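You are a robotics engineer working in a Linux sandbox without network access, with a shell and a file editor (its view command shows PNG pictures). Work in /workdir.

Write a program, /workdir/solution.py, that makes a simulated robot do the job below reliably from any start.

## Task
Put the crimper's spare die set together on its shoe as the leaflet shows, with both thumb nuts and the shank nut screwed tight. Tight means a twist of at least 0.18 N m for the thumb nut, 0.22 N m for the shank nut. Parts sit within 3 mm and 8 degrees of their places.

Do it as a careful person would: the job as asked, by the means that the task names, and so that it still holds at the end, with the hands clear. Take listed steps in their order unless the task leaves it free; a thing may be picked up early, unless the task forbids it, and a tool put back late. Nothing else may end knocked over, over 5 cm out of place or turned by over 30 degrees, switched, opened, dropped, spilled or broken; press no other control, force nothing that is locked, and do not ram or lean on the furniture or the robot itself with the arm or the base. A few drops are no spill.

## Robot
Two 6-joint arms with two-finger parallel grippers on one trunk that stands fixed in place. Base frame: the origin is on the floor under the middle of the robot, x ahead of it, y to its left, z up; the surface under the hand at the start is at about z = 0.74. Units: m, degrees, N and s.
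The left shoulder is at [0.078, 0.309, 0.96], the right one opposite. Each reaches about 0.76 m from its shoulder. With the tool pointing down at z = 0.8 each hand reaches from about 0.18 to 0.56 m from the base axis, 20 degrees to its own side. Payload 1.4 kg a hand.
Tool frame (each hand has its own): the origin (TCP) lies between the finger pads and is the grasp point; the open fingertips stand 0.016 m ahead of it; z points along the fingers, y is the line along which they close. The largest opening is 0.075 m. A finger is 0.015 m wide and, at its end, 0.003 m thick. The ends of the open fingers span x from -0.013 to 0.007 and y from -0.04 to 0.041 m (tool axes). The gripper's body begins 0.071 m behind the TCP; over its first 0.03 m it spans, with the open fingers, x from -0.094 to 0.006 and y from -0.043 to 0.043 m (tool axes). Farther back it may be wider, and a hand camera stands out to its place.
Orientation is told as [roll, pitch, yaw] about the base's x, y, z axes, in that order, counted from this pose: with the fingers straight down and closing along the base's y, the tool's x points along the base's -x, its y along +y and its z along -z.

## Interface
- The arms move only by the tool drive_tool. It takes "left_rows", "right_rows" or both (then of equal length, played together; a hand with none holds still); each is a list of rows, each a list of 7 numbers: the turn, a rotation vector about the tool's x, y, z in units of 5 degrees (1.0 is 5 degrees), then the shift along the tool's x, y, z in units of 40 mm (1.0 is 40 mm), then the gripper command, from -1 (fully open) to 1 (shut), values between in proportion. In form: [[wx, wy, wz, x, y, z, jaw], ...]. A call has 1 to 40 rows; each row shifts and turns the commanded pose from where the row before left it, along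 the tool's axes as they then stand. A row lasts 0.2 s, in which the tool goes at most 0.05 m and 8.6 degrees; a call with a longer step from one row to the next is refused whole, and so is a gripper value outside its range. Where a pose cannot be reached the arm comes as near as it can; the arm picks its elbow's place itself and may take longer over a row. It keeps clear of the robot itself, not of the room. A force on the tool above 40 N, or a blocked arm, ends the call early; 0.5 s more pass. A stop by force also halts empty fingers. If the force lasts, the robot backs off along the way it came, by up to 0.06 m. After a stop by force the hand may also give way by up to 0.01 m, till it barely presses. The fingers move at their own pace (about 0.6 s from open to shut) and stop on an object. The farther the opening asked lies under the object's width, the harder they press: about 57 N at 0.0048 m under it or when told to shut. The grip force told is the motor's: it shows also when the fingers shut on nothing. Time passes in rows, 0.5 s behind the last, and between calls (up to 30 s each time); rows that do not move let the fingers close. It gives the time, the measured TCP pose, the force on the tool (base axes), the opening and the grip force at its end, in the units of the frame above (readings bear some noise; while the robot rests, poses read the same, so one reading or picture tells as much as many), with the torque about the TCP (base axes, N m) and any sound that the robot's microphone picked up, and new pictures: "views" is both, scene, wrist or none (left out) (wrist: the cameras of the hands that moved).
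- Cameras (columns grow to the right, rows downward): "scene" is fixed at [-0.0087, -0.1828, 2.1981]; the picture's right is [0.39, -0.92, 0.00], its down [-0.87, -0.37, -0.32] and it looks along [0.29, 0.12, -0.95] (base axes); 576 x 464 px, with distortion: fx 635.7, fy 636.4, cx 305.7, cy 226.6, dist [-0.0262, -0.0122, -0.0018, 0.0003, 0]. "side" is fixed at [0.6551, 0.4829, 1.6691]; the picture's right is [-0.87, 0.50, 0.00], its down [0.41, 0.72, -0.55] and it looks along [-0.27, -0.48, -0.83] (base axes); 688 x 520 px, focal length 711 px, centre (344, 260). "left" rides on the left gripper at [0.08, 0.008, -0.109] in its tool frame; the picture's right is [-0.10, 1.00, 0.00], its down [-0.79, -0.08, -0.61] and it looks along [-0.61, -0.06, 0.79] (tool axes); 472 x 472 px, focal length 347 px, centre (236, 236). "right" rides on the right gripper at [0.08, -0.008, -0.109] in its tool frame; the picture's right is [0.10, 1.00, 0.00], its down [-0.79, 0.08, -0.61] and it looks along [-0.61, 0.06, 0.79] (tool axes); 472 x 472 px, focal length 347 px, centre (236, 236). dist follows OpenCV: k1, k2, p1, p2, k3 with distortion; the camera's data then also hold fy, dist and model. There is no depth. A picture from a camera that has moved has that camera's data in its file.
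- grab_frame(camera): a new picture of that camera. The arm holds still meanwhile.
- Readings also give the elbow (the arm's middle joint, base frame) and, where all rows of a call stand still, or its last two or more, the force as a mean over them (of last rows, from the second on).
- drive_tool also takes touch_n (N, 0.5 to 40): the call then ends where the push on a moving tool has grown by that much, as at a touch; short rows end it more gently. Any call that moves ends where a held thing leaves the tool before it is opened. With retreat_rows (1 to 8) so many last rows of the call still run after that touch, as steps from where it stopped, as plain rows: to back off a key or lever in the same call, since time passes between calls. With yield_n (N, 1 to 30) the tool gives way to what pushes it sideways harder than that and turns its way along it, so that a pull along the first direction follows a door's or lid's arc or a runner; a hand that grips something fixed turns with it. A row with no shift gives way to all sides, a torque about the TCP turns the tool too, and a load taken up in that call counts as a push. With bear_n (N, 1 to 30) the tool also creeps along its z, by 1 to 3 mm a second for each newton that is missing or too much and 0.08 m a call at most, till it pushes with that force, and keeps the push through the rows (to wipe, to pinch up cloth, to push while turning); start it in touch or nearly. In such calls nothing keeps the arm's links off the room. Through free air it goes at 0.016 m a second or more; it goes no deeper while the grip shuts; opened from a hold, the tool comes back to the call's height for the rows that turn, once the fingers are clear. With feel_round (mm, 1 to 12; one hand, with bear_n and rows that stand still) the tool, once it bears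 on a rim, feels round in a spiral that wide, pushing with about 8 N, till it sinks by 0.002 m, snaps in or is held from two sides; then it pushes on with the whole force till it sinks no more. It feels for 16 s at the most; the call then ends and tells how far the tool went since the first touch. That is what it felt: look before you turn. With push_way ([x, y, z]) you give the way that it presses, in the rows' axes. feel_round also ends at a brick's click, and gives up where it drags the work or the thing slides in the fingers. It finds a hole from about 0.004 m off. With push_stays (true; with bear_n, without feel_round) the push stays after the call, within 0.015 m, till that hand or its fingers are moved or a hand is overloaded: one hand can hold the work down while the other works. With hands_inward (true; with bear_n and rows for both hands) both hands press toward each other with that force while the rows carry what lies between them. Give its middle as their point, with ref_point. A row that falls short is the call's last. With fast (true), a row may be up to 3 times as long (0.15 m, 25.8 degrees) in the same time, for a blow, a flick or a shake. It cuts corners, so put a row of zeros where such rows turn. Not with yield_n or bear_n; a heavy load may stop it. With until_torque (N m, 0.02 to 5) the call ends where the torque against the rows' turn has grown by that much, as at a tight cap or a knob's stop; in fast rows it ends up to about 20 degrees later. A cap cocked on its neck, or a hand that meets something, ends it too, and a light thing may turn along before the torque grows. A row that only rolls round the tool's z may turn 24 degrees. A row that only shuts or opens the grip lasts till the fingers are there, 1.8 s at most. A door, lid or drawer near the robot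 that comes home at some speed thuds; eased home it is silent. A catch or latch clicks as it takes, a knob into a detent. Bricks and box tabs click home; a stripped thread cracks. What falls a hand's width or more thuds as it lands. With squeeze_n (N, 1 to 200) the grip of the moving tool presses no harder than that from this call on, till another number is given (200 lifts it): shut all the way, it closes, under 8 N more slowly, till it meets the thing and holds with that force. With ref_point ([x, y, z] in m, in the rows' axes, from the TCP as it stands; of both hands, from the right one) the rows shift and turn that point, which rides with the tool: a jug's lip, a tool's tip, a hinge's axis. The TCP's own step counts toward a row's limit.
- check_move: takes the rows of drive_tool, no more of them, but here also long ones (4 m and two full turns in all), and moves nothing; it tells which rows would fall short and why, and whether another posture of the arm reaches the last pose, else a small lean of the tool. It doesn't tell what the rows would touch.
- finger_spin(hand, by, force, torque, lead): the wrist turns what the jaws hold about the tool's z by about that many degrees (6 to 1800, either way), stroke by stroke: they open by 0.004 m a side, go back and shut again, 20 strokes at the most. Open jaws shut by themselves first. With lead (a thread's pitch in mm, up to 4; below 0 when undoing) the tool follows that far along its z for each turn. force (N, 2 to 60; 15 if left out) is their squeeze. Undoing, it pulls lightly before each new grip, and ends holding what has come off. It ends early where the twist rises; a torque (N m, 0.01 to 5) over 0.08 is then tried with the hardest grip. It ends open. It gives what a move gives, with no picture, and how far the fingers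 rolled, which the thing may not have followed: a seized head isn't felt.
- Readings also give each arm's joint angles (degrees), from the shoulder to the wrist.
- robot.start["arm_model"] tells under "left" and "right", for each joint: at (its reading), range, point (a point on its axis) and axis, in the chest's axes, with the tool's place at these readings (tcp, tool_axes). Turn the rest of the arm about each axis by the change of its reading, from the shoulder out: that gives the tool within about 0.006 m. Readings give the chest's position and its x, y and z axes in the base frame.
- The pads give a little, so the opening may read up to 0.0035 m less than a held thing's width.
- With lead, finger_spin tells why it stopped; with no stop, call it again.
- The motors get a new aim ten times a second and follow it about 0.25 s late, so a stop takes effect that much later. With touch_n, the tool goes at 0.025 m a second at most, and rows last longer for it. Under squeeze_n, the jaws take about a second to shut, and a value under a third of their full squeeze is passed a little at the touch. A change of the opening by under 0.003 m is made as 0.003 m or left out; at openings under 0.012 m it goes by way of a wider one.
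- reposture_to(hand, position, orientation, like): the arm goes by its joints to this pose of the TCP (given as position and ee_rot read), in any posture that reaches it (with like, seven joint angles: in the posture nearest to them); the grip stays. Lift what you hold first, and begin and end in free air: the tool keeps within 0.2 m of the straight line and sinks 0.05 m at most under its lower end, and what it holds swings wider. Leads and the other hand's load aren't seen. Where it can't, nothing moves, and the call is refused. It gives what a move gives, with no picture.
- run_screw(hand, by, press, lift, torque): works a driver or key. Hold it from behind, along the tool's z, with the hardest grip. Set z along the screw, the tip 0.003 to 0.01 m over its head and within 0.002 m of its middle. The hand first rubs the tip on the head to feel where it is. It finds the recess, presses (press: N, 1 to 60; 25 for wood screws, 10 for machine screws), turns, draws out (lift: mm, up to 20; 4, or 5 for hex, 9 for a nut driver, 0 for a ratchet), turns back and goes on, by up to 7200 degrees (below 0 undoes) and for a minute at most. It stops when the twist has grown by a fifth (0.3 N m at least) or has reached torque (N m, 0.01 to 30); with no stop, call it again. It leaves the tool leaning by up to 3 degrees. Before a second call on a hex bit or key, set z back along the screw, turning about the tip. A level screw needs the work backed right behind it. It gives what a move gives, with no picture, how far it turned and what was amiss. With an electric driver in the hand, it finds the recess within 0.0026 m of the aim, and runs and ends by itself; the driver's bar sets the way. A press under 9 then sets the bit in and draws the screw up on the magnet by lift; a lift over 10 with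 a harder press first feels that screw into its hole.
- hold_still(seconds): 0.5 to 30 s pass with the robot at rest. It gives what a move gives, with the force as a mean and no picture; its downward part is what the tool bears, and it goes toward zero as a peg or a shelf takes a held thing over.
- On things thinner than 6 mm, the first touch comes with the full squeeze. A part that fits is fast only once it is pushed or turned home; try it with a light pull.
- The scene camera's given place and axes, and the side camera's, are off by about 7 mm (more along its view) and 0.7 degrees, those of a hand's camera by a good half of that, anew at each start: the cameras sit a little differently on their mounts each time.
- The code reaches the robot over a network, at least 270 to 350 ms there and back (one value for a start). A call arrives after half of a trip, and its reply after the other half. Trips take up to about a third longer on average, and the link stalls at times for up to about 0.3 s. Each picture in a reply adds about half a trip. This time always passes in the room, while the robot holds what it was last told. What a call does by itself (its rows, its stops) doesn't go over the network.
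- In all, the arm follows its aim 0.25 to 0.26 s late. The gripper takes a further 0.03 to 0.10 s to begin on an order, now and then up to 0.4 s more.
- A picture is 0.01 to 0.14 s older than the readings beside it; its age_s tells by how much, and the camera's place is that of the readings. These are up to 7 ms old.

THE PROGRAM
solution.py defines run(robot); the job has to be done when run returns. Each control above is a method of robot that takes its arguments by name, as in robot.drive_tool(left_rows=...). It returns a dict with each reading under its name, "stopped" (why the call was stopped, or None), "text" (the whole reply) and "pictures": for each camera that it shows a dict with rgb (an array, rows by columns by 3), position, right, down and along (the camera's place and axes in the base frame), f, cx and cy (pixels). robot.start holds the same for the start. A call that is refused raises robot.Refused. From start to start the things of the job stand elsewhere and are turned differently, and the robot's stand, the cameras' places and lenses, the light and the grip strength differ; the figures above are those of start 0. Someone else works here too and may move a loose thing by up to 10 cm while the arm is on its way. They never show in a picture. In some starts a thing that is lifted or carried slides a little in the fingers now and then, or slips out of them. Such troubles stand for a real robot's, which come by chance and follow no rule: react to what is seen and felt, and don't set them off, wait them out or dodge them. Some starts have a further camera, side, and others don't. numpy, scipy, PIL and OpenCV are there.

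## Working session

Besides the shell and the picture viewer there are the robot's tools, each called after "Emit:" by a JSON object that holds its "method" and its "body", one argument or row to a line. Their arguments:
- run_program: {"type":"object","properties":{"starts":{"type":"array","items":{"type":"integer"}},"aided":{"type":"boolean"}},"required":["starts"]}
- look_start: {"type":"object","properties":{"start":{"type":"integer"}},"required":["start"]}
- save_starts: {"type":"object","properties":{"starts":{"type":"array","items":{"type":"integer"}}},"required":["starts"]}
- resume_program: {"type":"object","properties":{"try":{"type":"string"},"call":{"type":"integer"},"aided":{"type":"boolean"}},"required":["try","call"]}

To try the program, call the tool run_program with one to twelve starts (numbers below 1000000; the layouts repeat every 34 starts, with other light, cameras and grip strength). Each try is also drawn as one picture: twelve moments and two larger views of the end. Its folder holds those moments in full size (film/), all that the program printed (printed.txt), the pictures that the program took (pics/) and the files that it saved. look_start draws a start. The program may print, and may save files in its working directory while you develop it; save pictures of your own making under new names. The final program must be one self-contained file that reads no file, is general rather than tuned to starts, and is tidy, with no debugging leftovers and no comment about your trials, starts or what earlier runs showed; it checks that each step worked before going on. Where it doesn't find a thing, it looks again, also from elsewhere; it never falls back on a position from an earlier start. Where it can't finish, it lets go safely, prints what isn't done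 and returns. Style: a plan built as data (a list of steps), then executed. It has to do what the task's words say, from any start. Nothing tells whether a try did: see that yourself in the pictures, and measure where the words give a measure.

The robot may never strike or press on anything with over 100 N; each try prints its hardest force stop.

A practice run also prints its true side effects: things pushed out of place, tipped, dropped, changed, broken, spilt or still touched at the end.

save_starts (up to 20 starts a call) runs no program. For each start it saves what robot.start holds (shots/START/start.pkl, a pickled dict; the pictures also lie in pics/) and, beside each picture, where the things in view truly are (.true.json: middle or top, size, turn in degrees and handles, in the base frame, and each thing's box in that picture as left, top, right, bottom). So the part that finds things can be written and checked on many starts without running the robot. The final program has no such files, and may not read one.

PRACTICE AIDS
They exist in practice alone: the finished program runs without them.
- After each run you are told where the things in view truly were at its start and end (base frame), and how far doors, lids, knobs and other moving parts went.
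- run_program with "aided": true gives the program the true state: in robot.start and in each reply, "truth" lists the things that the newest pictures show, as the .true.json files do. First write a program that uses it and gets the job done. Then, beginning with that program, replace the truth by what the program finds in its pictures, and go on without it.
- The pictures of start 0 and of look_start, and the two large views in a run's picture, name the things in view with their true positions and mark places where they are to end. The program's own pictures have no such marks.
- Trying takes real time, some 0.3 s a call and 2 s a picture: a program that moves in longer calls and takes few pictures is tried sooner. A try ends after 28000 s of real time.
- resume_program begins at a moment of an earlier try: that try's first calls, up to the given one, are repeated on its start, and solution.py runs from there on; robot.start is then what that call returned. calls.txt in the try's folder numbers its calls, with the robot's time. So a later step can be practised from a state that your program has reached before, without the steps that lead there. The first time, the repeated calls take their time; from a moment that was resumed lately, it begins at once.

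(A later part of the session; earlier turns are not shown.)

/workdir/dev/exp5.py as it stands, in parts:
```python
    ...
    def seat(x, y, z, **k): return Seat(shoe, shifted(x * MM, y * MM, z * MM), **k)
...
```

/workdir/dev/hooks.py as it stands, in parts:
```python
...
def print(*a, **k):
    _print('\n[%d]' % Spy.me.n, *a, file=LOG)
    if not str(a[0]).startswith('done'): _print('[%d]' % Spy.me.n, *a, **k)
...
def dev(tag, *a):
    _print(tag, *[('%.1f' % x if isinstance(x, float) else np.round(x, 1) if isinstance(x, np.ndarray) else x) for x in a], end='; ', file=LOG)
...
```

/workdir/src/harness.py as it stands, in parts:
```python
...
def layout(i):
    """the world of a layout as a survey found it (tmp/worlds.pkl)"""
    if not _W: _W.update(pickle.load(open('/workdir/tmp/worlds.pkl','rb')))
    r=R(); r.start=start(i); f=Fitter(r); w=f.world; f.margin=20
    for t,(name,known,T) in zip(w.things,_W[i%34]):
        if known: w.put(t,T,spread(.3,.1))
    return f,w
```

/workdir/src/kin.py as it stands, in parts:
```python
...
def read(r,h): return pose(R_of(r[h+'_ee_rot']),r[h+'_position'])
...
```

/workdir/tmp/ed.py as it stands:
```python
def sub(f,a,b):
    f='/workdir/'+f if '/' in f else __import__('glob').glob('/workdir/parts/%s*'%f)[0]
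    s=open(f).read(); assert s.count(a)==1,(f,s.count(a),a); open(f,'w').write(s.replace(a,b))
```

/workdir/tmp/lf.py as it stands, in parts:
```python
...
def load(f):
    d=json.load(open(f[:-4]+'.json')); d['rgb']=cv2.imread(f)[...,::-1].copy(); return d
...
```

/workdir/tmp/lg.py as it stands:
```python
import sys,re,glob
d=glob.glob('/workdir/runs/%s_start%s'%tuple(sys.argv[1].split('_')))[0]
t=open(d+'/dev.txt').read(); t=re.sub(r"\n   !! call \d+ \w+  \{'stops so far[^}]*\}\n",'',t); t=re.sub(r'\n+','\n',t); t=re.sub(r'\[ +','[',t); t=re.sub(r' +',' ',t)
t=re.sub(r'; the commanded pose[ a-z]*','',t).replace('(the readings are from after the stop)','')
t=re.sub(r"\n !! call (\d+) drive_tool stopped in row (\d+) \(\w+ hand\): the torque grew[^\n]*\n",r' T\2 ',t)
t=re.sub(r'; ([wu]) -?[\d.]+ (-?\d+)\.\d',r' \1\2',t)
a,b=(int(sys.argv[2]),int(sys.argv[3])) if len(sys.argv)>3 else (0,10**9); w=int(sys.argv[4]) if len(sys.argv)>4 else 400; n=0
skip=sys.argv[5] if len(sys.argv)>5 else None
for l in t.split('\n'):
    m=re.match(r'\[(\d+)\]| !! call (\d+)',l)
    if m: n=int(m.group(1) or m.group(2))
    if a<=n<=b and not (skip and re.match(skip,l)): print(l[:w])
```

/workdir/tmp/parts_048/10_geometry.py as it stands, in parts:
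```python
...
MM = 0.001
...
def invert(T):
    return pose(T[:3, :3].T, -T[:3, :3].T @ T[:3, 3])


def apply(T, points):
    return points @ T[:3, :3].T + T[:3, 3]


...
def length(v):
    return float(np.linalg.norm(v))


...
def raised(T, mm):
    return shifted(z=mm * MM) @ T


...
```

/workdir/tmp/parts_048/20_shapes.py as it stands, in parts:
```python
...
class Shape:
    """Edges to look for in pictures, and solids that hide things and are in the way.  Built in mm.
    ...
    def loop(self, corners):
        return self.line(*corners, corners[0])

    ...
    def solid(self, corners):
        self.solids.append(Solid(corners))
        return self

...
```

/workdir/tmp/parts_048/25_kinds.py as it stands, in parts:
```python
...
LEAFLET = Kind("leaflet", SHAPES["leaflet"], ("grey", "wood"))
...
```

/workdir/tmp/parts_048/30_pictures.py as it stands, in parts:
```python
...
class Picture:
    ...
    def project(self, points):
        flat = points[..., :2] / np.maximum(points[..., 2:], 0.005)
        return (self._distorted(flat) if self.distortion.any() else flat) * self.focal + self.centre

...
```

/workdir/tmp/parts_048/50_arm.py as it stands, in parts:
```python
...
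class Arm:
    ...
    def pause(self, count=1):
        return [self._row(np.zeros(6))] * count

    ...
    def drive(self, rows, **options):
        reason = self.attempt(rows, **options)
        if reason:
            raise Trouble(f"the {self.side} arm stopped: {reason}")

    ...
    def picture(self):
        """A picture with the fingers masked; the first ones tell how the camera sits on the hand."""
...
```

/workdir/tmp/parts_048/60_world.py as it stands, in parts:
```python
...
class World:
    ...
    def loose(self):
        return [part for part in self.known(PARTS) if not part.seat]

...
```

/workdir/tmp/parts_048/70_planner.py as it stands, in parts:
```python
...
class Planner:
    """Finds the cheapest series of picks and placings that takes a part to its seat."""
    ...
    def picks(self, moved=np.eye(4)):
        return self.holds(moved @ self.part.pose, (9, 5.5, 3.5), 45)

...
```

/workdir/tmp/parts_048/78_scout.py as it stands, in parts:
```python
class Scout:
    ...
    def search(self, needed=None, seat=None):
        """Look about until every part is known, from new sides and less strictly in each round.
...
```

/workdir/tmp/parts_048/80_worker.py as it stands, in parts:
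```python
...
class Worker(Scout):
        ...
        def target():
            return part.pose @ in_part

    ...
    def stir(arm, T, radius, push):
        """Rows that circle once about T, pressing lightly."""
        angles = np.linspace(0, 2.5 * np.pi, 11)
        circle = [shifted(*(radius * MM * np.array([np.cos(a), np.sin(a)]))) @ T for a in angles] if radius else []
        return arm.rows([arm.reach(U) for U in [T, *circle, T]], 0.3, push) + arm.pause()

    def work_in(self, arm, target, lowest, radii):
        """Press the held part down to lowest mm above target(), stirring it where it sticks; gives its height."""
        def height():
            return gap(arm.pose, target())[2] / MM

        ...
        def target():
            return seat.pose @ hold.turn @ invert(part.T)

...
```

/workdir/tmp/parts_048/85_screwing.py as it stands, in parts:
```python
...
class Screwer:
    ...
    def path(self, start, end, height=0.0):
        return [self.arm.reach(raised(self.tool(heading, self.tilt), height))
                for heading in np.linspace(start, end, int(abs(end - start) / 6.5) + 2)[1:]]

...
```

```bash
cd /workdir && python tmp/lg.py 048_380 825 873 500; echo; python tmp/lg.py 048_375 0 135 300;  echo; python tmp/lg.py 048_376 630 720 300; python tmp/lg.py 048_384 735 790 300
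```

```text
[837] done: punch through the boss
sits 339.8 -63.0 92.7; 
[842] t=1903 PICK shank nut left direct tilt 52 cost 1.8 opening 52.0; 
[854] place direct cost 3.7 drop 6 width 33.2 slid [-0.3 -0. 0.6 -0.2 -0.2 0.3]; over [0.8 -0.9 14.7 0.3 -0.3 -0.5]; in 0 8.0; in 0 8.0; in 2 8.2; in 3.5 8.6; 
[872] FORGOT shank nut; 


[5] FOUND shoe 0.78/0.78 at [0.437, 0.066, 0.757] tilt 0 
[5] FOUND leaflet 0.74/0.74 at [0.676, 0.097, 0.873] tilt 0 
[5] FOUND board 0.91/0.91 at [0.392, -0.18, 0.744] tilt 0 
[5] FOUND holder 0.81/0.81 at [0.464, 0.309, 0.754] tilt 0 
[5] FOUND carton 0.61/0.61 at [0.698, -0.452, 0.77] tilt 0 
[5] FOUND punch plate 0.79/0.79 at [0.326, -0.012, 0.753] tilt 5 
[5] FOUND rest 0.85/0.85 at [0.527, -0.196, 0.747] tilt 0 
[18] FOUND die block 0.73/0.73 at [0.42, -0.358, 0.75] tilt 0 
[18] FOUND clamp 0.73/0.74 at [0.448, -0.184, 0.753] tilt 0 
[20] weak shank nut 0.59/0.63 at [0.298, -0.159, 0.758] tilt 92 
[20] FOUND thumb nut 0.82/0.82 at [0.376, -0.2, 0.755] tilt 0 
[22] FOUND shank nut 0.63/0.68 at [0.298, -0.159, 0.758] tilt 92 
[22] FOUND clamp 0.85/0.85 at [0.262, -0.154, 0.742] tilt 6 
[24] FOUND spring 0.80/0.80 at [0.515, 0.099, 0.761] tilt 0 
[24] FOUND stop pin 0.67/0.67 at [0.501, 0.009, 0.754] tilt 0 
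[27] FOUND thumb nut 0.84/0.84 at [0.326, 0.136, 0.747] tilt 0 
[27] FOUND spring 0.82/0.82 at [0.256, 0.115, 0.762] tilt 0 
[29] FOUND pillar 0.79/0.79 at [0.509, 0.276, 0.794] tilt 0 (at); 
[29] FOUND pillar 0.79/0.79 at [0.495, 0.365, 0.795] tilt 0 (at); 
[33] FOUND punch 0.71/0.71 at [0.369, 0.443, 0.763] tilt 0 sits 431.3 -18.4 48.4; 
[36] t=158 PICK die block right direct tilt 25 cost 0.9 opening 42.0; 
[48] place direct cost 2.0 drop 0 width 23.6 slid [-0.6 0.2 -0.3 0.3 -0.4 0. ]; over [0.3 1.3 5.5 0.6 -0.1 -0.2]; in 0 -0.8; sits 0.2 -0.6 0.5; 
[63] done: die block in its pocket
sits 287.3 -15.8 18.8; 
[66] t=209 PICK clamp right direct tilt 30 cost 2.3 opening 46.0; 
[78] place direct cost 2.1 drop 8 width 27.2 slid [0.2 0.1 -0.7 0.2 0.1 0.1]; over [-0.7 0.2 19.5 0.6 0.4 0. ]; in 0 13.4; in 0 5.3; sits 0.3 -0.1 0.7; 
[92] done: clamp on the left stud
sits 268.4 -27.0 87.2; 
[95] clamp on the right stud: the clamp can be neither taken nor pushed
sits 268.4 -26.1 87.3; 
[101] FOUND clamp 0.76/0.76 at [0.262, -0.155, 0.745] tilt 6 (at); sits 268.7 -23.9 87.4; 
[105] t=394 PICK shank nut right via tilt -15 cost 1.7 opening 61.0; 
[117] place via cost 0.7 drop 0 width 42.4 slid [-0.7 0. 0.4 -0. -0.1 -0.2]; over [-1.6 0.2 3.5 -0. 0.4 0.4]; in 0 0.4; sits 268.8 -24.8 87.3; 
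[131] t=462 PICK clamp right via tilt -5 cost 3.6 opening 46.0; 

[644] thumb nut tight on the right stud: the fingers have come off the thumb nut
SCREW right tilt 40 sweep 80.0 -30.0; 
z 0.2 take [3.8 2.1 -1. ]; 
z 0.2 take [5.2 1.5 1.2]; 
z 0.2 take [-1. -2.5 1. ] w23 w25 w31; 
 !! call 678 drive_tool stopped in row 3 (right hand): the held thing left the tool{}
[678] thumb nut tight on the right stud: the right arm stopped: stopped in row 3 (right hand): the held thing left the tool
SCREW right tilt 50 sweep 80.0 -40.0; 
z 0.2 take [1.6 -0.6 0.9] w21 w21 w20 w24 w14 w16 w9 w7 w-5 w2 w14 w26 w34 w34; sits 0.4 0.2 0.2; 
[704] done: thumb nut tight on the right stud
sits 380.5 -10.8 0.3; 
[709] t=1659 PICK stop pin left direct tilt 35 cost 1.0 opening 32.0; 
[743] done: spring over the right pillar
sits 356.7 -61.8 73.6; 
[747] t=1664 PICK punch plate right direct tilt 8 cost 2.2 opening 38.4; 
[760] punch plate on the pillars: the punch plate has slipped
in 0 25.4; in 0 18.1; in 0 10.8; in 0 3.3; in 0 0.5; in 0 0.3; in 0 0.4; 
[774] FOUND punch plate 0.77/0.77 at [0.322, -0.011, 0.751] tilt 0 sits 156.6 -68.3 6.8; 
[776] t=1720 PICK punch plate right direct tilt 20 cost 1.5 opening 58.0; 
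[789] place direct cost 0.5 drop 0 width 39.7 slid [1.6 -0.1 0.2 0.1 0.2 0.1]; over [0. 0.5 27.8 -0.2 -0.1 -0.2]; in 0 16.7; in 0 11.0; in 0 5.8; in 0 1.1; in 0 0.7; sits 0.8 0.5 0.3; 
```

View /workdir/tmp/m.png

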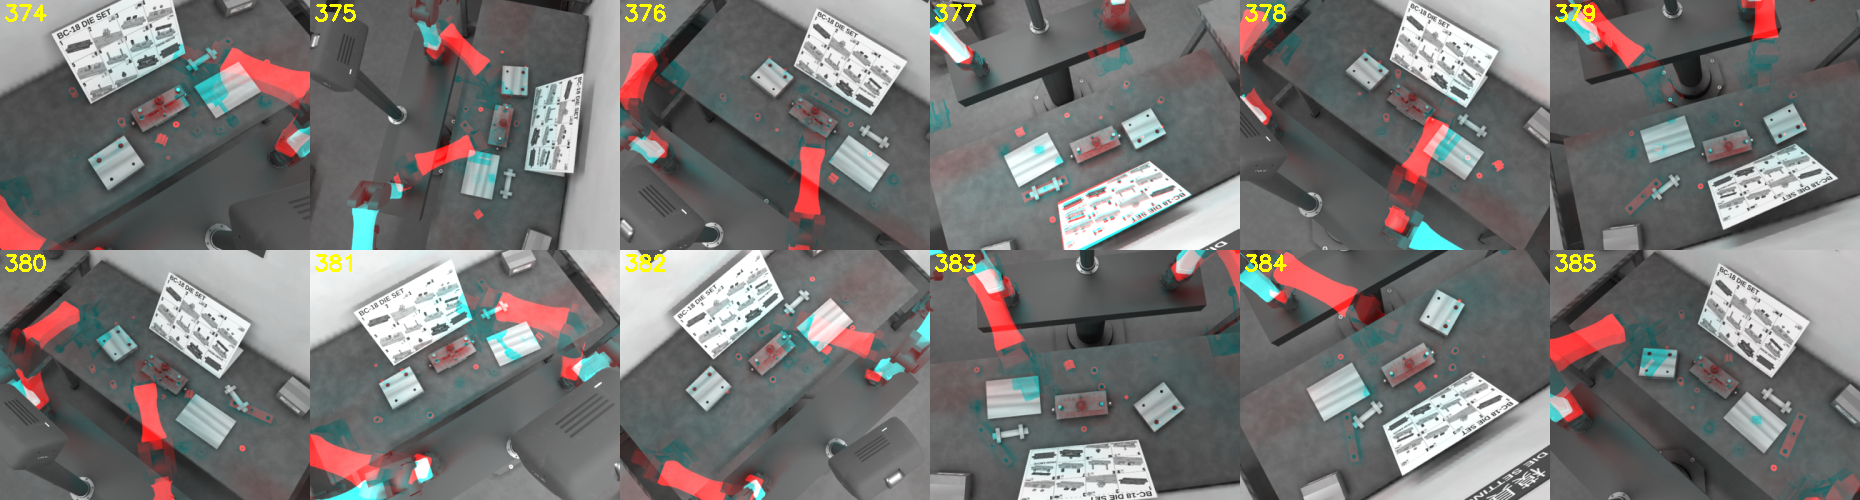

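```bash
cd /workdir && python - <<'E'
import glob,re,collections
out=collections.defaultdict(list)
for f in sorted(glob.glob('runs/03[6-9]*/dev.txt')+glob.glob('runs/04*/dev.txt')):
    t=open(f).read(); t=re.sub(r"\n   !! call \d+ \w+  \{'stops so far[^}]*\}\n",'',t); kind=None
    for l in t.split('\n'):
        m=re.search(r'PICK (.*) (left|right)',l)
        if m: kind=m.group(1)
        if 'place direct' in l and 'nut' in kind and ' in ' in l:
            rounds=[re.findall(r'in [\d.]+ (-?[\d.]+)',r) for r in l.split('over')[1:]]
            s=re.search(r'sits ([\d.]+) (-?[\d.]+) ([\d.]+)',l)
            if rounds[-1]: out[kind].append((float(rounds[-1][-1]),[r[-1] for r in rounds[:-1] if r],s and s.groups(),f[5:17]))
for k,v in out.items():
    print(k,len(v))
    for x in sorted(v,key=lambda x:x[0]):
        if x[0]>6.0 or x[1] or not x[2] or float(x[2][2])>3 or float(x[2][1])>6.6: print('  ',x)
E
ls runs/048_start377/film; python - <<'E'
import cv2,glob,numpy as np
fs=sorted(glob.glob('/workdir/runs/048_start377/film/*.png')); ims=[cv2.imread(f) for f in fs]
a=ims[0]; cols=np.where(a.max(axis=(0,2))>20)[0]; print(a.shape)
g=lambda x: cv2.cvtColor(x[:,cols[0]:cols[-1]],cv2.COLOR_BGR2GRAY)
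T=[cv2.resize(np.dstack([g(b),g(b),g(a)]),(380,306)) for b in ims[:12]]
cv2.imwrite('/workdir/tmp/m.png',np.vstack([np.hstack(T[i:i+4]) for i in range(0,12,4)]))
E
grep -n "PICK\|SCREW\|done" runs/048_start377/dev.txt | cut -c1-110
```

```text
thumb nut 162
   (4.3, ['7.2'], ('0.2', '4.7', '0.3'), '044_start350')
   (5.2, [], None, '041_start307')
   (5.4, [], ('0.3', '6.8', '0.9'), '048_start382')
   (5.5, ['7.6', '6.3'], ('0.0', '6.0', '0.2'), '041_start311')
   (5.7, [], None, '044_start353')
   (5.7, ['6.6'], ('0.1', '6.2', '0.7'), '044_start354')
   (5.7, [], None, '047_start370')
   (5.8, ['6.3'], ('0.6', '5.4', '0.2'), '040_start223')
   (5.9, ['8.8'], ('0.0', '6.2', '0.4'), '042_start346')
   (5.9, ['6.3', '6.6'], ('0.3', '6.2', '0.1'), '044_start351')
   (6.0, [], None, '042_start346')
   (6.1, [], ('0.3', '6.0', '0.9'), '037_start199')
   (6.1, [], ('0.3', '5.6', '0.6'), '048_start377')
   (6.5, [], None, '037_start198')
   (6.5, ['6.2', '6.6', '6.6'], None, '048_start379')
   (7.1, [], None, '041_start313')
   (7.2, [], None, '041_start309')
shank nut 62
   (6.4, [], ('2.4', '4.3', '7.7'), '036_start180')
   (6.4, [], ('1.9', '4.9', '5.6'), '036_start183')
   (6.6, [], ('0.1', '5.2', '0.1'), '041_start308')
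   (6.7, [], ('0.7', '5.0', '0.6'), '047_start365')
   (6.7, [], ('0.3', '4.4', '0.1'), '048_start384')
   (6.8, [], ('0.2', '4.6', '0.3'), '044_start353')
   (8.6, [], None, '048_start380')
   (8.7, [], ('3.7', '3.2', '6.1'), '048_start385')
00_0s.png
01_54s.png
02_141s.png
03_236s.png
04_376s.png
05_586s.png
06_804s.png
07_1248s.png
08_1464s.png
09_1712s.png
10_2108s.png
11_2368s.png
(400, 640, 3)
20:[46] t=216 PICK die block right direct tilt 35 cost 1.8 opening 42.0; 
22:[71] done: die block in its pocket
24:[74] t=265 PICK clamp right direct tilt 51 cost 2.7 opening 46.0; 
26:[99] done: clamp on the left stud
28:[102] t=342 PICK clamp right direct tilt 40 cost 2.5 opening 46.0; 
30:[128] done: clamp on the right stud
32:[131] t=419 PICK thumb nut left direct tilt 20 cost 0.8 opening 42.6; 
34:SCREW left tilt 30 sweep 40.0 -90.0; 
55:[351] done: thumb nut tight on the left stud
57:[358] t=959 PICK punch plate right via tilt 30 cost 2.6 opening 38.4; 
59:[384] t=1030 PICK thumb nut right direct tilt 55 cost 3.3 opening 42.6; 
61:SCREW left tilt 40 sweep 20.0 -90.0; 
88:[629] done: thumb nut tight on the right stud
90:[633] t=1590 PICK stop pin left direct tilt 14 cost 0.3 opening 32.0; 
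92:[660] done: stop pin in the front hole
94:[663] t=1645 PICK pillar left direct tilt 26 cost 0.3 opening 34.0; 
96:[694] done: pillar in the left hole
98:[697] t=1699 PICK pillar left direct tilt 35 cost 0.6 opening 34.0; 
100:[724] done: pillar in the right hole
102:[727] t=1749 PICK spring left direct tilt -15 cost 0.3 opening 44.0; 
104:[757] done: spring over the left pillar
106:[760] t=1808 PICK spring left direct tilt 35 cost 0.6 opening 44.0; 
108:[790] done: spring over the right pillar
110:[793] t=1867 PICK punch plate left direct tilt 30 cost 2.6 opening 38.4; 
112:[821] done: punch plate on the pillars
114:[824] t=1949 PICK punch left direct tilt 30 cost 0.4 opening 34.0; 
116:[855] done: punch through the boss
118:[860] t=2020 PICK shank nut right direct tilt -22 cost 1.9 opening 52.0; 
120:SCREW left tilt 40 sweep 30.0 -90.0; 
135:[1001] done: shank nut tight on the boss
```

View /workdir/tmp/m.png

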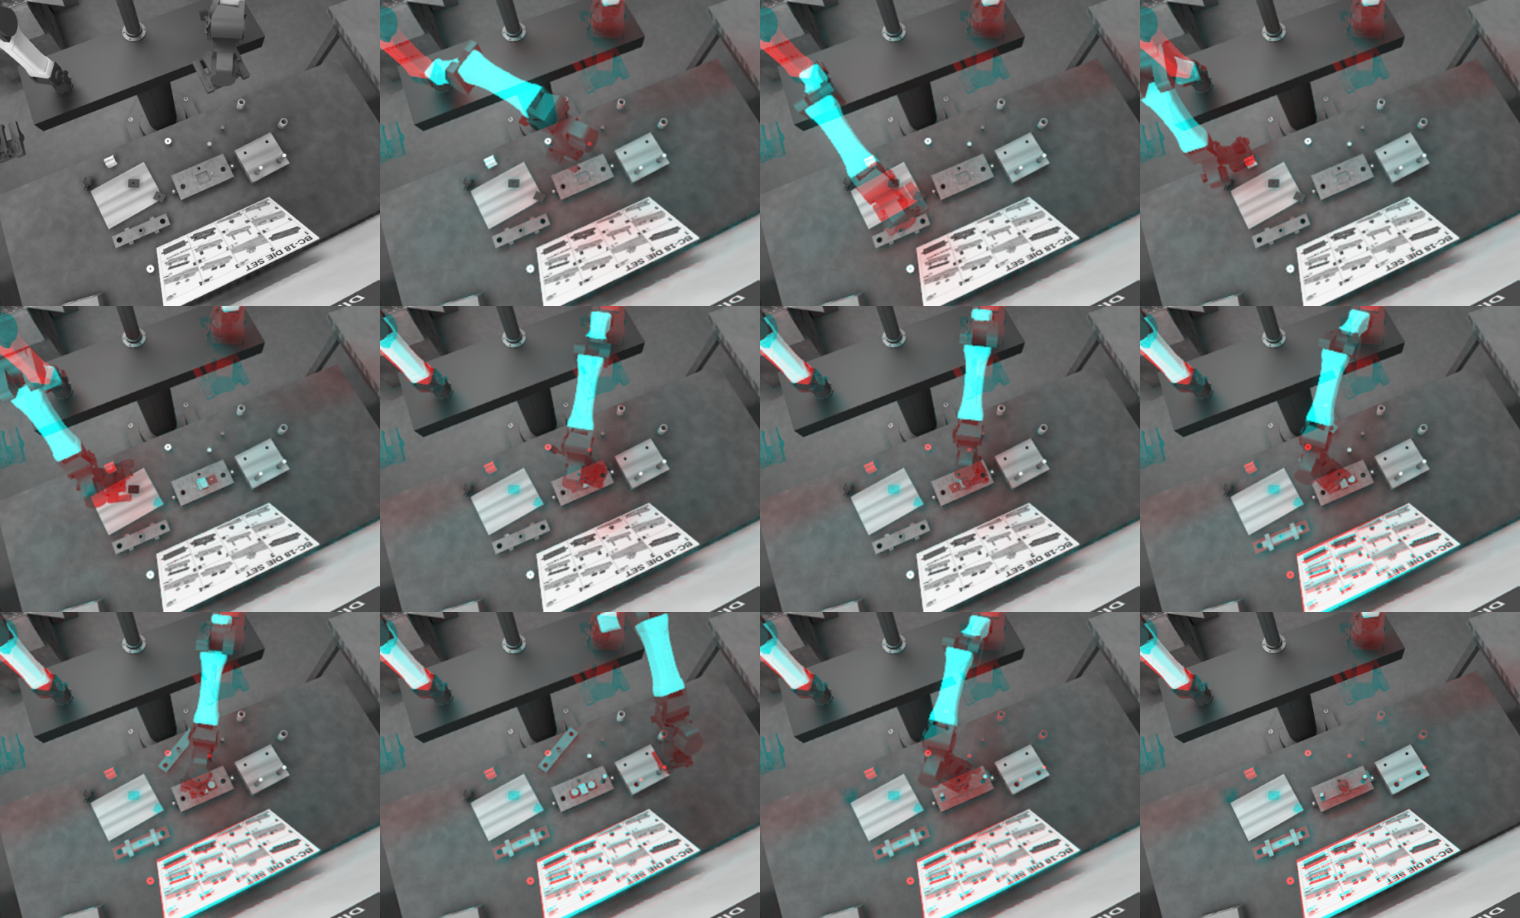

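```bash
cd /workdir && ls runs/048_start377/ov_03[5-9]*; python tmp/ov.py 048_377:355,382,384,387,389,392,395 -c 4 -s 0.45 -b 0,0,944,944; grep -n -B1 -A8 "def leaflet_shape\|LEAFLET_FACE =" parts/20_shapes.py; python tmp/lg.py 048_377 351 400 300
```

```text
runs/048_start377/ov_0351.jpg
runs/048_start377/ov_0356.jpg
runs/048_start377/ov_0358.jpg
runs/048_start377/ov_0360.jpg
runs/048_start377/ov_0362.jpg
runs/048_start377/ov_0365.jpg
runs/048_start377/ov_0370.jpg
runs/048_start377/ov_0372.jpg
runs/048_start377/ov_0374.jpg
runs/048_start377/ov_0377.jpg
runs/048_start377/ov_0381.jpg
runs/048_start377/ov_0384.jpg
runs/048_start377/ov_0386.jpg
runs/048_start377/ov_0388.jpg
runs/048_start377/ov_0391.jpg
runs/048_start377/ov_0396.jpg
runs/048_start377/ov_0398.jpg
171-
172:def leaflet_shape():
173-    face = [(-210, 0, 2), (210, 0, 2), (210, 148, 265), (-210, 148, 265)]
174-    return Shape(6).loop(face).solid(face + [(x, y, 0) for x in (-210, 210) for y in (0, 190)])
175-
176-
177-def fingers_shape(width):
178-    """The fingers in the tool's frame at this opening, as the hand's camera sees them."""
179-    shape = Shape(2.5).block((-20, 9), (-90, 90), (-100, -55))
180-    for sign in (-1, 1):
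--
192-SHOE_FACE = Shape(9).block((-97, 97), (-43, 43), (SHOE_TOP - 1, SHOE_TOP))
193:LEAFLET_FACE = np.array([(x, 148 * up, 265 * up) for x in range(-195, 196, 15) for up in (0.05, 0.2, 0.5, 0.9)]) * MM
194-LEAFLET_FOOT = np.array([(x, -15, 0) for x in range(-195, 196, 15)]
195-                        + [(x, 0.56 * z, z) for x in (-225, 225) for z in range(0, 141, 20)]) * MM
196-SHAPES = {
197-    "shoe": shoe_shape(),
198-    "leaflet": leaflet_shape(),
199-    "holder": Shape(4).box((-75, 75), (-65, 65), (0, 28)),
200-    "board": Shape(4).box((-105, 105), (-75, 75), (0, 8)),
201-    "rest": rest_shape(),
[351] done: thumb nut tight on the left stud
sits 319.0 -33.8 0.3; 
[358] t=959 PICK punch plate right via tilt 30 cost 2.6 opening 38.4; 
[370] place via cost 0.4 drop 0 width 19.7 slid [-0.3 -0. -0.4 0.2 0.5 0.8]; over [-0.1 -0.8 3.1 -0. -0.1 0.1]; in 0 0.3; sits 319.0 -33.8 0.4; 
[384] t=1030 PICK thumb nut right direct tilt 55 cost 3.3 opening 42.6; 
[396] place direct cost 3.7 drop 4.5 width 23.4 slid [0.1 -0.1 0.8 -0.1 -0. 0.1]; over [-0.8 0.1 11.3 0.4 0.2 0.3]; in 0 7.5; in 0 5.8; in 0 5.8; in 2 5.3; sits 0.2 6.1 0.1; 
SCREW left tilt 40 sweep 20.0 -90.0; 
z 5.9 take [1.6 4.7 0.2]; 
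z 5.8 take [-2.8 -2.3 0.8]; 
z 5.8 take [1.6 -1.2 0.6]; e 1.5 1; e 1.1 -1; e 1.7 2; e 1.7 3; 
z 5.8 take [-1.8 0.1 -0.3]; e 1.5 5; e 1.5 6; e 0.9 5; e 0.7 5; 
z 5.2 take [-2.8 2.1 -0.4]; 
z 5.1 take [-1.4 0.2 0.7]; e 1.5 6; e 1.3 3; e 1.1 0; e 1.0 5; 
z 5.1 take [-1.2 -0.2 -0.5]; e 1.0 6; e 1.1 1; e 0.8 4; e 0.6 2; 
z 4.6 take [-0.2 -1.4 -0.2]; e 0.8 4; e 0.3 4; e 0.3 1; e 0.1 3; 
z 4.6 take [-1.2 -0.7 0.4]; e 0.9 4; e 1.0 9; e 0.6 2; e 0.5 4; 
z 3.9 take [0.4 -0.8 1.1]; e 0.4 3; e 0.1 4; e 0.3 6; e 0.5 0; 
z 3.9 take [-0.5 -0.7 0.7]; e 0.7 6; e 0.5 9; e 0.4 1; e 0.4 3; 
z 3.3 take [-1.4 -0.6 -0.1]; e 1.4 0; e 0.9 6; e 0.9 3; e 0.6 6; 
z 3.3 take [-0.1 -0.9 0.9]; e 0.6 5; e 0.4 5; e 0.4 3; e 0.1 3; 
z 2.8 take [-1.1 -0. 1.2]; e 1.2 6; e 0.7 6; e 0.7 5; e 0.6 3; 
z 2.8 take [-1. 0.3 1. ]; e 0.7 4; e 0.4 3; e 0.7 2; e 0.5 1; 
z 2.3 take [-2.8 0.6 -0.2]; e 1.9 7; e 2.0 4; e 2.1 3; e 2.0 2; 
z 2.3 take [-2.1 -0.3 0.7]; e 1.3 4; e 1.2 4; e 1.7 0; e 1.5 7; 
z 1.5 take [2.5 -1.9 0.8]; e 1.1 0; e 1.3 6; e 1.2 5; e 1.0 0; 
z 1.5 take [-0.6 -0.9 0.9]; e 0.3 5; e 0.1 5; e 0.2 3; e 0.2 5; 
z 1.0 take [-2.2 1.6 1.1]; e 1.0 7; e 0.9 4; e 0.9 5; e 1.1 5; 
z 1.0 take [0.2 -0.5 1.2]; e 0.9 -1; e 1.2 0; e 1.0 3; e 1.0 3; 
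z 0.4 take [-1.7 0.8 1.3]; e 1.1 11; e 1.1 3; e 0.9 5; e 0.6 6; 
z 0.4 take [-0.1 -0.5 1.8]; e 0.6 6; e 0.5 4;  T7 e 1.7 -12; 
z -0.1 take [-0.8 1.4 1.6] w10 w18 w36 w37; sits 0.1 0.1 0.2; 
```

View /workdir/tmp/m.png

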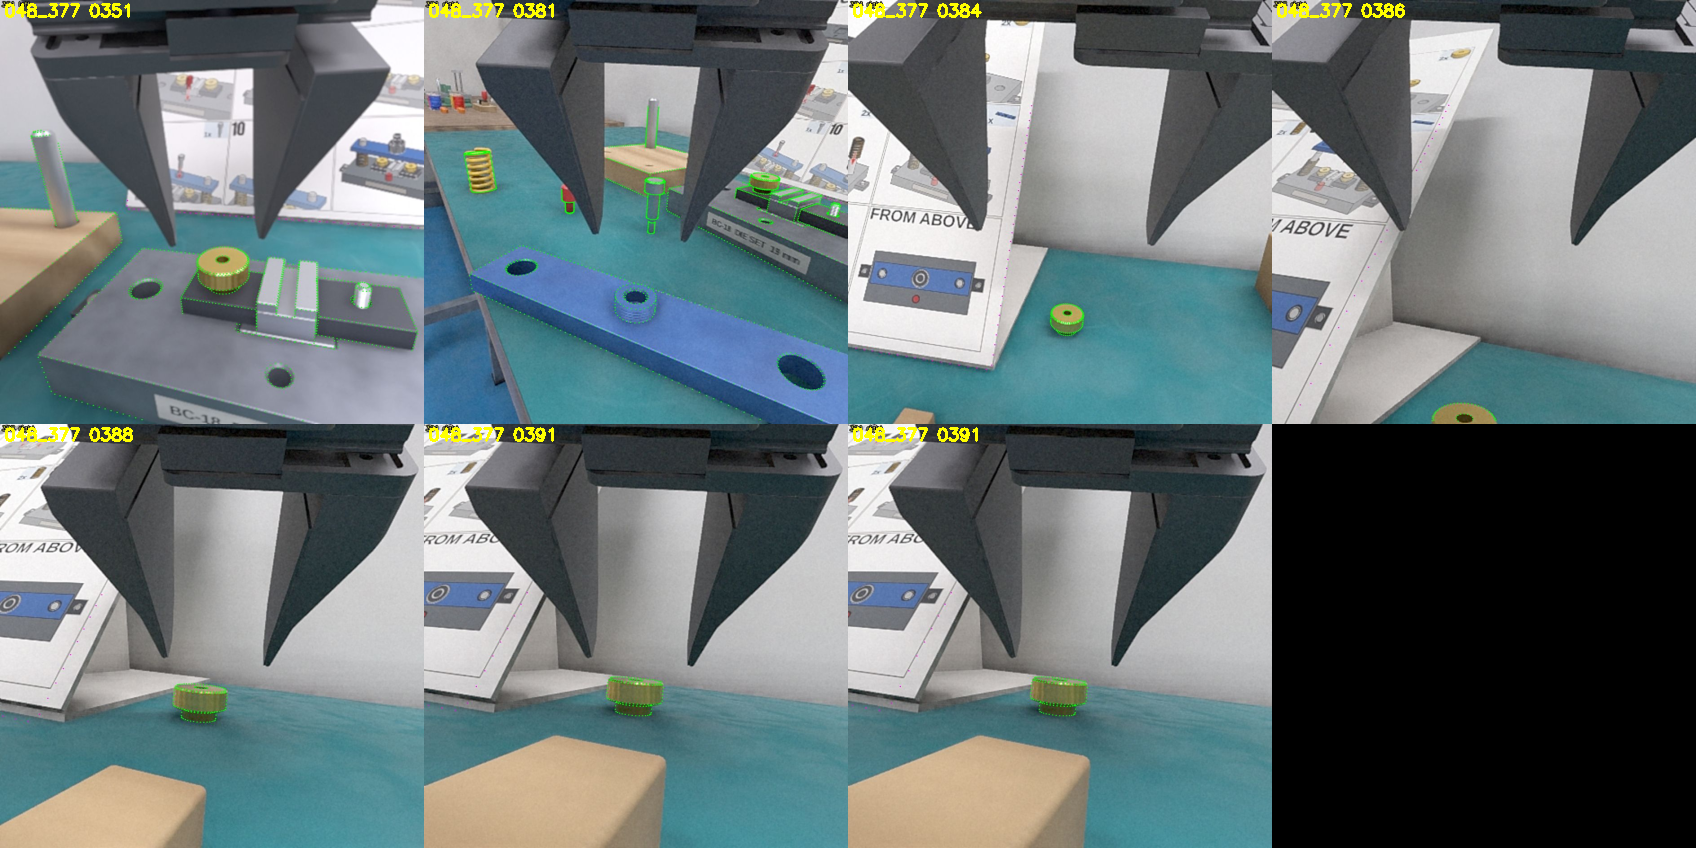

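```bash
cd /workdir && sed -n 1,135p parts/20_shapes.py; cat tmp/chains.py tmp/blk.py
```

```text
# ------------------------------------------------------------------ shapes

class Solid:
    """A convex body."""

    def __init__(self, corners):
        self.corners = np.array(corners, float) * MM
        hull = ConvexHull(self.corners)
        self.planes, self.triangles = np.unique(hull.equations.round(7), axis=0), self.corners[hull.simplices]

    def skin(self, spacing):
        """Points all over the surface, about spacing mm apart."""
        points = []
        for triangle in self.triangles:
            steps = int(np.linalg.norm(triangle - np.roll(triangle, 1, axis=0), axis=1).max() / MM / spacing * 2) + 1
            shares = [(i, j, steps - i - j) for i in range(steps + 1) for j in range(steps + 1 - i)]
            points.append(np.array(shares) @ triangle / steps)
        points = np.vstack(points)
        return np.vstack([self.corners, points[np.unique(np.round(points / MM / spacing), axis=0, return_index=True)[1]]])

    def contains(self, points, depth=0.0):
        return (points @ self.planes[:, :3].T + self.planes[:, 3] < -depth).all(axis=1)

    def crossed(self, eye, points, grown):
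        """Which sight lines from eye to points pass through the body."""
        room = grown - self.planes[:, :3] @ eye - self.planes[:, 3]
        rate = (points - eye) @ self.planes[:, :3].T + 1e-12
        reach = room / rate
        enters = np.where(rate < 0, reach, 0).max(axis=1)
        leaves = np.where(rate > 0, reach, 1).min(axis=1)
        return enters < np.minimum(leaves, 1)


class Shape:
    """Edges to look for in pictures, and solids that hide things and are in the way.  Built in mm.

    Clarity is the share of the edges that can be expected to show, roughness how far the true ones stray from them.
    """

    def __init__(self, spacing, clarity=1.0, roughness=0.0):
        self.spacing, self.clarity, self.roughness = spacing, clarity, roughness
        self.edges, self.flanks, self.solids = [], [], []
        self.samples = np.zeros((0, 10))

    def _edge(self, points, tangents, facing=0.0):
        """An edge that is sunk into the solid shows only from the side that its slope is facing."""
        number = np.full(len(points), len(self.edges))
        self.edges.append(points)
        self.samples = np.vstack([self.samples, np.c_[points * MM, tangents + 0 * points, number, facing + 0 * points]])
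        return self

    def line(self, *corners, facing=0.0):
        for a, b in zip(np.array(corners[:-1], float), np.array(corners[1:], float)):
            count = max(2, round(length(b - a) / self.spacing))
            self._edge(a + np.outer((np.arange(count) + 0.5) / count, b - a), (b - a) / length(b - a), facing)
        return self

    def loop(self, corners):
        return self.line(*corners, corners[0])

    def ring(self, radius, z, x=0, y=0, sunk=0):
        angles = np.linspace(0, 2 * np.pi, max(14, int(2 * np.pi * radius / min(self.spacing, 2))), endpoint=False)
        outward = np.c_[np.cos(angles), np.sin(angles), 0 * angles]
        return self._edge(radius * outward + (x, y, z - sunk), np.cross(Z, outward), sunk * Z - abs(sunk) * outward)

    def hole(self, radius, chamfer, z, x=0, y=0):
        """Both rims of a hole's mouth; the chamfer is negative in a face that looks down."""
        return self.ring(radius + abs(chamfer), z, x, y).ring(radius, z, x, y, chamfer)

    def solid(self, corners):
        self.solids.append(Solid(corners))
        return self

    def block(self, xs, ys, zs):
        return self.solid(list(itertools.product(xs, ys, zs)))

    def box(self, xs, ys, zs):
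        corners = [(xs[0], ys[0]), (xs[1], ys[0]), (xs[1], ys[1]), (xs[0], ys[1])]
        for z in zs:
            self.loop([(x, y, z) for x, y in corners])
        for x, y in corners:
            self.line((x, y, zs[0]), (x, y, zs[1]))
        return self.block(xs, ys, zs)

    def round_solid(self, profile, x=0, y=0):
        angles = np.linspace(0, 2 * np.pi, 24, endpoint=False)
        return self.solid([(x + radius * np.cos(a), y + radius * np.sin(a), z) for a in angles for radius, z in profile])

    def lathe(self, *profile, x=0, y=0):
        """A convex round body, from corners (radius, z) that go from its foot up."""
        for radius, z in profile:
            self.ring(radius, z, x, y)
        for (radius, low), (other, high) in zip(profile, profile[1:]):
            if radius == other:
                heights = np.arange(low + 0.5, high, min(self.spacing, 2))
                self.flanks.append((np.array([x, y]) * MM, radius * MM, heights * MM))
        return self.round_solid(profile, x, y)

    @cached_property
    def corners(self):
        return np.vstack([solid.corners for solid in self.solids])

    @cached_property
    def points(self):
        return self.skin(6)

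    def skin(self, spacing):
        return np.vstack([solid.skin(spacing) for solid in self.solids])

    def contains(self, points, depth=0.0):
        return np.any([solid.contains(points, depth) for solid in self.solids], axis=0)

    def hides(self, eye, points, grown):
        hidden = np.zeros(len(points), bool)
        for solid in self.solids:
            hidden |= solid.crossed(eye, points, grown)
        return hidden

    def outline(self, eye):
        """Rows of point, tangent and edge number, for the edges that show from eye."""
        rows = [self.samples]
        for centre, radius, heights in self.flanks:
            towards = eye[:2] - centre
            half = np.arccos(min(1.0, radius / length(towards)))
            for sign in (-1, 1):
                angle = np.arctan2(towards[1], towards[0]) + sign * half
                x, y = centre + radius * np.array([np.cos(angle), np.sin(angle)])
                rows.append([(x, y, z, 0, 0, 1, len(self.edges) + len(rows), 0, 0, 0) for z in heights])
        rows = np.vstack(rows)
        faced = ((eye - rows[:, :3]) * rows[:, 7:]).sum(axis=1) >= 0
        return rows[faced & ~self.hides(eye, rows[:, :3] + rows[:, 7:] * MM, -0.12 * MM)]


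"""every kind in every rest on open table: is there a chain to its seat?"""
import os; os.environ['OMP_NUM_THREADS']=os.environ['OPENBLAS_NUM_THREADS']='1'
import sys; sys.path.insert(0,'/workdir/src')
from harness import *
names=sys.argv[2:]
for kind in dict.fromkeys(PARTS):
    if names and kind.name not in names: continue
    f,w=layout(int(sys.argv[1])); places={SHOE:w.shoe.pose}
    for step in PLAN:
        if step.part is kind: break
        t=next(t for t in w.all(step.part) if not t.seat); places[step.part]=places[step.on]@step.T; w.put(t,places[step.part],spread(.3,.1)); t.seat=True
    seat=Seat(w.all(step.on)[0], step.T, step.entry, step.sunk, step.drops, step.play); part=w.all(kind)[0]
    for k,rest in enumerate(kind.rests):
        if not k or kind.topples[k-1][1]<100: continue
        s=next(iter(Planner(w,part).free_seats([turned(Z,40)@rest]))); w.put(part,s.pose,spread(.3,.1)); t=time.time(); out=[]
        for n in range(5):
            try: h,se=Planner(w,part).first_transfer(seat)
            except Blocked: out.append('BLOCKED'); break
            out.append('%s %.1f ->%s'%(h.arm.side,h.cost,'seat' if se is seat else round(np.degrees(np.arccos(se.pose[2,2])))))
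            if se is seat: break
            a=np.degrees(np.arccos(se.pose[2,2]))
            if not kind.round and 5<a<60: U=kind.rests[0]
            elif not kind.round and 60<a<135: U=kind.grounded(se.pose[:3,:3]@rotation(Y*(114-a)*DEG*np.sign(-se.pose[2,0]))) if abs(se.pose[2,1])<.5 else kind.grounded(se.pose[:3,:3])
            elif kind.round and 30<a<150: U=kind.rests[1]
            else: U=kind.grounded(se.pose[:3,:3])
            w.put(part,shifted(*apply(se.pose,kind.middle)[:2],TABLE)@U,spread(.3,.1))
        print(kind.name,kind.topples[k-1][1],out,'%.0fs'%(time.time()-t),flush=True)
import os; os.environ['OMP_NUM_THREADS']=os.environ['OPENBLAS_NUM_THREADS']='1'
import sys; sys.path.insert(0,'/workdir/src')
from harness import *
import collections
def load(run,n,name):
    S=runs.load(run); s=S[max(k for k in S if k<=n)]; w=world(int(run.split('_')[1]),s)
    for t,seated in zip(w.things,s['seated']): t.seat=seated or None
    for a,(terms,reading) in zip(w.arms,s.get('joints',[])): a.joints.terms=terms.copy(); a.joints.reading=reading.copy()
    kind=KINDS[name]; parts=[t for t in w.known([kind]) if not t.seat]
    part=min(parts,key=lambda t:t.pose[2,2] if not kind.reversible else abs(t.pose[2,2]))
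    step=[st for st in PLAN if st.part is kind][len([t for t in w.all(kind) if t.seat])]
    return w,part,Seat(w.all(step.on)[0], step.T, step.entry, step.sunk, step.drops, step.play)
CASES=[('042_341',476,'stop pin'),('041_306',288,'stop pin'),('041_310',466,'spring'),('041_312',469,'pillar'),('041_314',210,'thumb nut'),('040_234',895,'shank nut'),('041_307',225,'thumb nut')]
if __name__=='__main__':
  for c in CASES:
    w,part,seat=load(*c); P=Planner(w,part); t=time.time(); picks=P.picks()
    print(c,np.round(part.middle,3),np.round(part.pose[:3,2],2),'grips',len(part.kind.grips),'picks',len(picks),'%.0fs'%(time.time()-t))
    n=collections.Counter()
    for U,g in itertools.product(part.kind.equivalents(part.pose),part.kind.grips):
        tool=U@g.T; tilt=np.arctan2(-tool[2,0],-tool[2,2])/DEG
        if not(-45<tilt<72 and abs(tool[2,1])<.6): continue
        for a in w.arms:
            q=a.solve(tool,3); n['noreach' if q is None else 'norise' if a.solve(raised(tool,45),3) is None else 'room%d'%P.terrain.room(a,q,hand_at((g.pinch.width+7)*MM))]+=1
    print('   ',dict(n))
    if picks: print('    tilts',sorted({(h.arm.side,round(np.arctan2(-(part.pose@h.turn@h.grip.T)[2,0],-(part.pose@h.turn@h.grip.T)[2,2])/DEG),round(h.cost,1)) for h in picks.values()})[:30])
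```

```bash
cd /workdir && cat > tmp/pad.py <<'E'
import os; os.environ['OMP_NUM_THREADS']=os.environ['OPENBLAS_NUM_THREADS']='1'
import sys; sys.path.insert(0,'/workdir/src')
from harness import *
from multiprocessing import Pool
def shape(e,f):
    return Shape(6).solid([(x,y,z) for x in (-e,e) for y,z in ((-f,0),(-f,2),(148-f,265),(190,0))])
def job(i):
    f,w=layout(i); L=w.things[1]; out=[]
    for part in w.loose():
        d=np.linalg.norm((apply(L.pose,L.shape.points)-part.middle)[:,:2],axis=1).min()
        if d<.08:
            costs=[]
            for e,fr in ((210,0),(218,0),(218,4)):
                L.shape=shape(e,fr); costs.append(round(min((h.cost for h in Planner(w,part,w.loose()).picks().values()),default=99),1))
            L.shape=LEAFLET.shape
            if costs[0]!=costs[-1]: out.append('%s %.0f %s'%(part.kind.name,d*1000,[float(c) for c in costs]))
    return '%d %s'%(i,'; '.join(out))
if __name__=='__main__':
    with Pool(2) as P:
        for r in P.imap(job,range(34)): print(r,flush=True)
E
timeout 560 python tmp/pad.py
```

```text
0 spring 33 [1.6, 2.3, 2.3]
1 
2 
3 thumb nut 40 [7.8, 9.0, 9.4]
4 
5 thumb nut 36 [5.8, 5.8, 6.5]
6 
7 
8 
9 
10 
11 
12 
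13 
14 
15 
16 
17 clamp 72 [2.4, 3.5, 3.5]
18 
19 punch plate 71 [0.4, 0.4, 0.5]
20 
21 
22 
23 
24 
25 
26 
27 
28 
29 stop pin 58 [0.4, 0.6, 0.6]
30 
31 thumb nut 45 [1.3, 1.6, 1.6]
32 clamp 33 [4.0, 99.0, 99.0]
33 
```

```bash
cd /workdir && cat > tmp/le.py <<'E'
import sys; sys.path.insert(0,'/workdir/src')
from harness import *
tiles=[]; N=150
for i in range(374,386):
    S=runs.load('048_%d'%i)
    for sign in (-1,1):
        best=None
        for n,s in S.items():
            if s['side']=='scene' or n>370: continue
            T=invert(s['camera'])@s['things'][1][2]; m=apply(T,np.array([sign*210,11,22])*MM)
            if m[2]<.05: continue
            px=m[:2]/m[2]*347+236
            if not (40<px[0]<432 and 30<px[1]<200): continue
            way=abs((m/length(m))@T[:3,0]); c=m[2]+.5*way
            if best is None or c<best[0]: best=(c,n,T,m,px)
        if not best: tiles.append(np.zeros((N,N,3),np.uint8)); continue
        _,n,T,m,(u,v)=best; p=runs.picture(S[n]); r=.03*347/m[2]; k=N/2/r
        M=np.array([[-k,0,N/2+k*u],[0,-k,N/2+k*v]]); im=cv2.warpAffine(p.rgb,M,(N,N),flags=cv2.INTER_CUBIC)
        for x,y in p.project(apply(T,LEAFLET.shape.samples[:,:3]))@M[:,:2].T+M[:,2]: cv2.circle(im,(int(round(x)),int(round(y))),1,(255,0,0),-1)
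        cv2.putText(im,'%d %d'%(i,sign),(3,14),0,.45,(0,0,255),1); tiles.append(im)
cv2.imwrite('/workdir/tmp/m.png',np.vstack([np.hstack(tiles[i:i+8]) for i in range(0,24,8)])[...,::-1])
E
python tmp/le.py; sed -i 's/for e,fr in ((210,0),(218,0),(218,4))/for e,fr in ((210,0),(213,0),(214,0),(215,0),(216,0),(217,0))/; s/range(34)/(3,32)/' tmp/pad.py; python tmp/pad.py
```

```text
3 thumb nut 40 [7.8, 8.3, 8.3, 8.3, 9.0, 9.0]
32 clamp 33 [4.0, 5.6, 5.6, 99.0, 99.0, 99.0]
```

View /workdir/tmp/m.png

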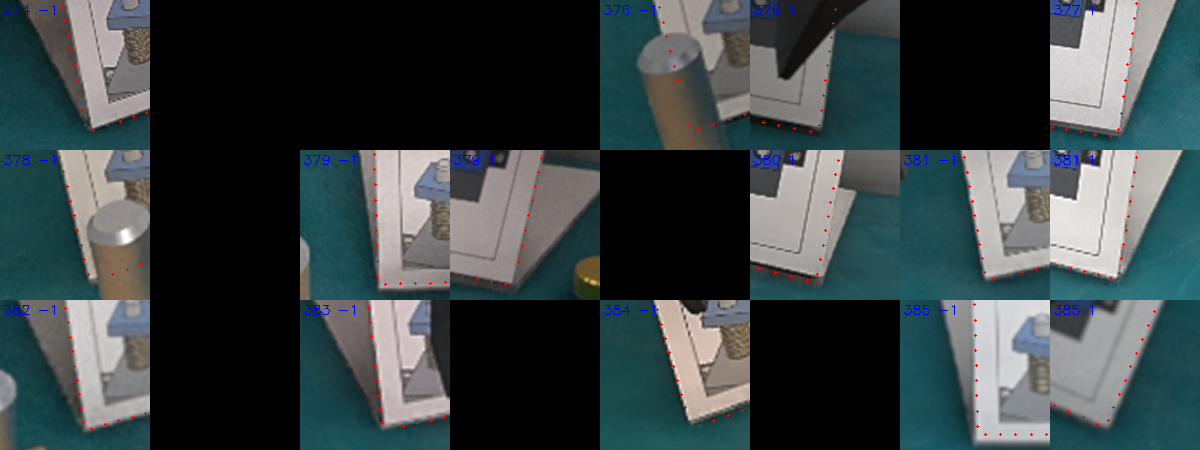

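```bash
cd /workdir && python - <<'E'
import sys; sys.path.insert(0,'tmp')
from ed import sub
sub('20','''    face = [(-210, 0, 2), (210, 0, 2), (210, 148, 265), (-210, 148, 265)]
    return Shape(6).loop(face).solid(face + [(x, y, 0) for x in (-210, 210) for y in (0, 190)])
''','''    """The leaflet on its stand, with a little to spare at each end."""
    face = [(-210, 0, 2), (210, 0, 2), (210, 148, 265), (-210, 148, 265)]
    return Shape(6).loop(face).solid([(x, y, z) for x in (-214, 214) for y, z in ((0, 0), (0, 2), (148, 265), (190, 0))])
''')
sub('80','''    def work_in(self, arm, target, lowest, radii):
        """Press the held part down to lowest mm above target(), stirring it where it sticks; gives its height."""
''','''    def work_in(self, arm, target, lowest, sunk=np.inf):
        """Press the held part down to lowest mm above target(), stirring it if it sticks above sunk; gives its height."""
''')
sub('80','''        for radius in radii:
''','''        for radius in (0, 2, 3.5):
''')
sub('80','''                arm.drive(self.stir(arm, raised(target(), max(before - 7, lowest - 3)), radius, 1.0))
                dev('in', radius, height())
''','''                arm.drive(self.stir(arm, raised(target(), max(before - 7, lowest - 3)), radius if before > sunk else 0))
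                dev('in', radius * (before > sunk), height())
''')
sub('80','''    def stir(arm, T, radius, push):''','''    def stir(arm, T, radius):''')
sub('80','''for U in [T, *circle, T]], 0.3, push) + arm.pause()''','''for U in [T, *circle, T]], 0.3, push=1.0) + arm.pause()''')
sub('80','''            height = self.work_in(arm, target, hold.drop, (0, 2, 3.5) if seat.entry else (0, 0))
''','''            height = self.work_in(arm, target, hold.drop, seat.sunk)
''')
sub('80','''        self.work_in(arm, lambda: T, -10, (0, 0))''','''        self.work_in(arm, lambda: T, -10)''')
sub('90','''entry=9, sunk=6.2, drops=(4.5,)''','''entry=9, sunk=6.6, drops=(4.5,)''')
sub('90','''entry=18, sunk=9, drops=(6,)''','''entry=18, sunk=7, drops=(6,)''')
E
grep -n "stir(" parts/*.py; grep -n "twist" parts/50_arm.py parts/85_screwing.py parts/80_worker.py; python build.py dev/hooks.py dev/drops.py
```

```text
parts/80_worker.py:133:    def stir(arm, T, radius):
parts/80_worker.py:148:                arm.drive(self.stir(arm, raised(target(), max(before - 7, lowest - 3)), radius if before > sunk else 0))
parts/50_arm.py:79:    def _rows_to(self, reading, push, twist):
parts/50_arm.py:80:        """Rows that hold the arm at reading, pressing down by push (N) and turning left by twist (N m)."""
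parts/50_arm.py:83:        torques = np.cross(axes, T[:3, 3] - points)[:, 2] * (weight - push) + axes[:, 2] * twist
parts/50_arm.py:97:    def rows(self, path, pace=1.0, push=0.0, twist=0.0):
parts/50_arm.py:107:                rows += self._rows_to(self.joints.reading_for(q, self.joints.heading), push, twist)
parts/85_screwing.py:67:    def twist(self):
parts/85_screwing.py:101:        The twist is read at uneven steps, as it dips each time the fingers slip over a corner of a tight nut.
parts/85_screwing.py:107:            dev('e', length(gap(arm.pose, self.tool(self.heading, self.tilt))[:2]) / MM, round(self.twist * 100))
parts/85_screwing.py:109:            if stopped or self.twist > self.DRAG or self.astray:
parts/85_screwing.py:118:        start, about, twists = forward(arm.side, arm.wanted), shifted(*self.nut.pose[:3, 3]), []
parts/85_screwing.py:122:            dev('w', self.heading, self.twist * 100)
parts/85_screwing.py:123:            twists.append(self.twist)
parts/85_screwing.py:124:            if len(twists) > 1 and np.mean(twists[-2:]) > torque:
parts/85_screwing.py:126:            if self.astray or len(twists) > 4 and max(twists[-5:]) < self.DRAG:
parts/85_screwing.py:147:            elif self.twist < self.DRAG and not self.astray:
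```

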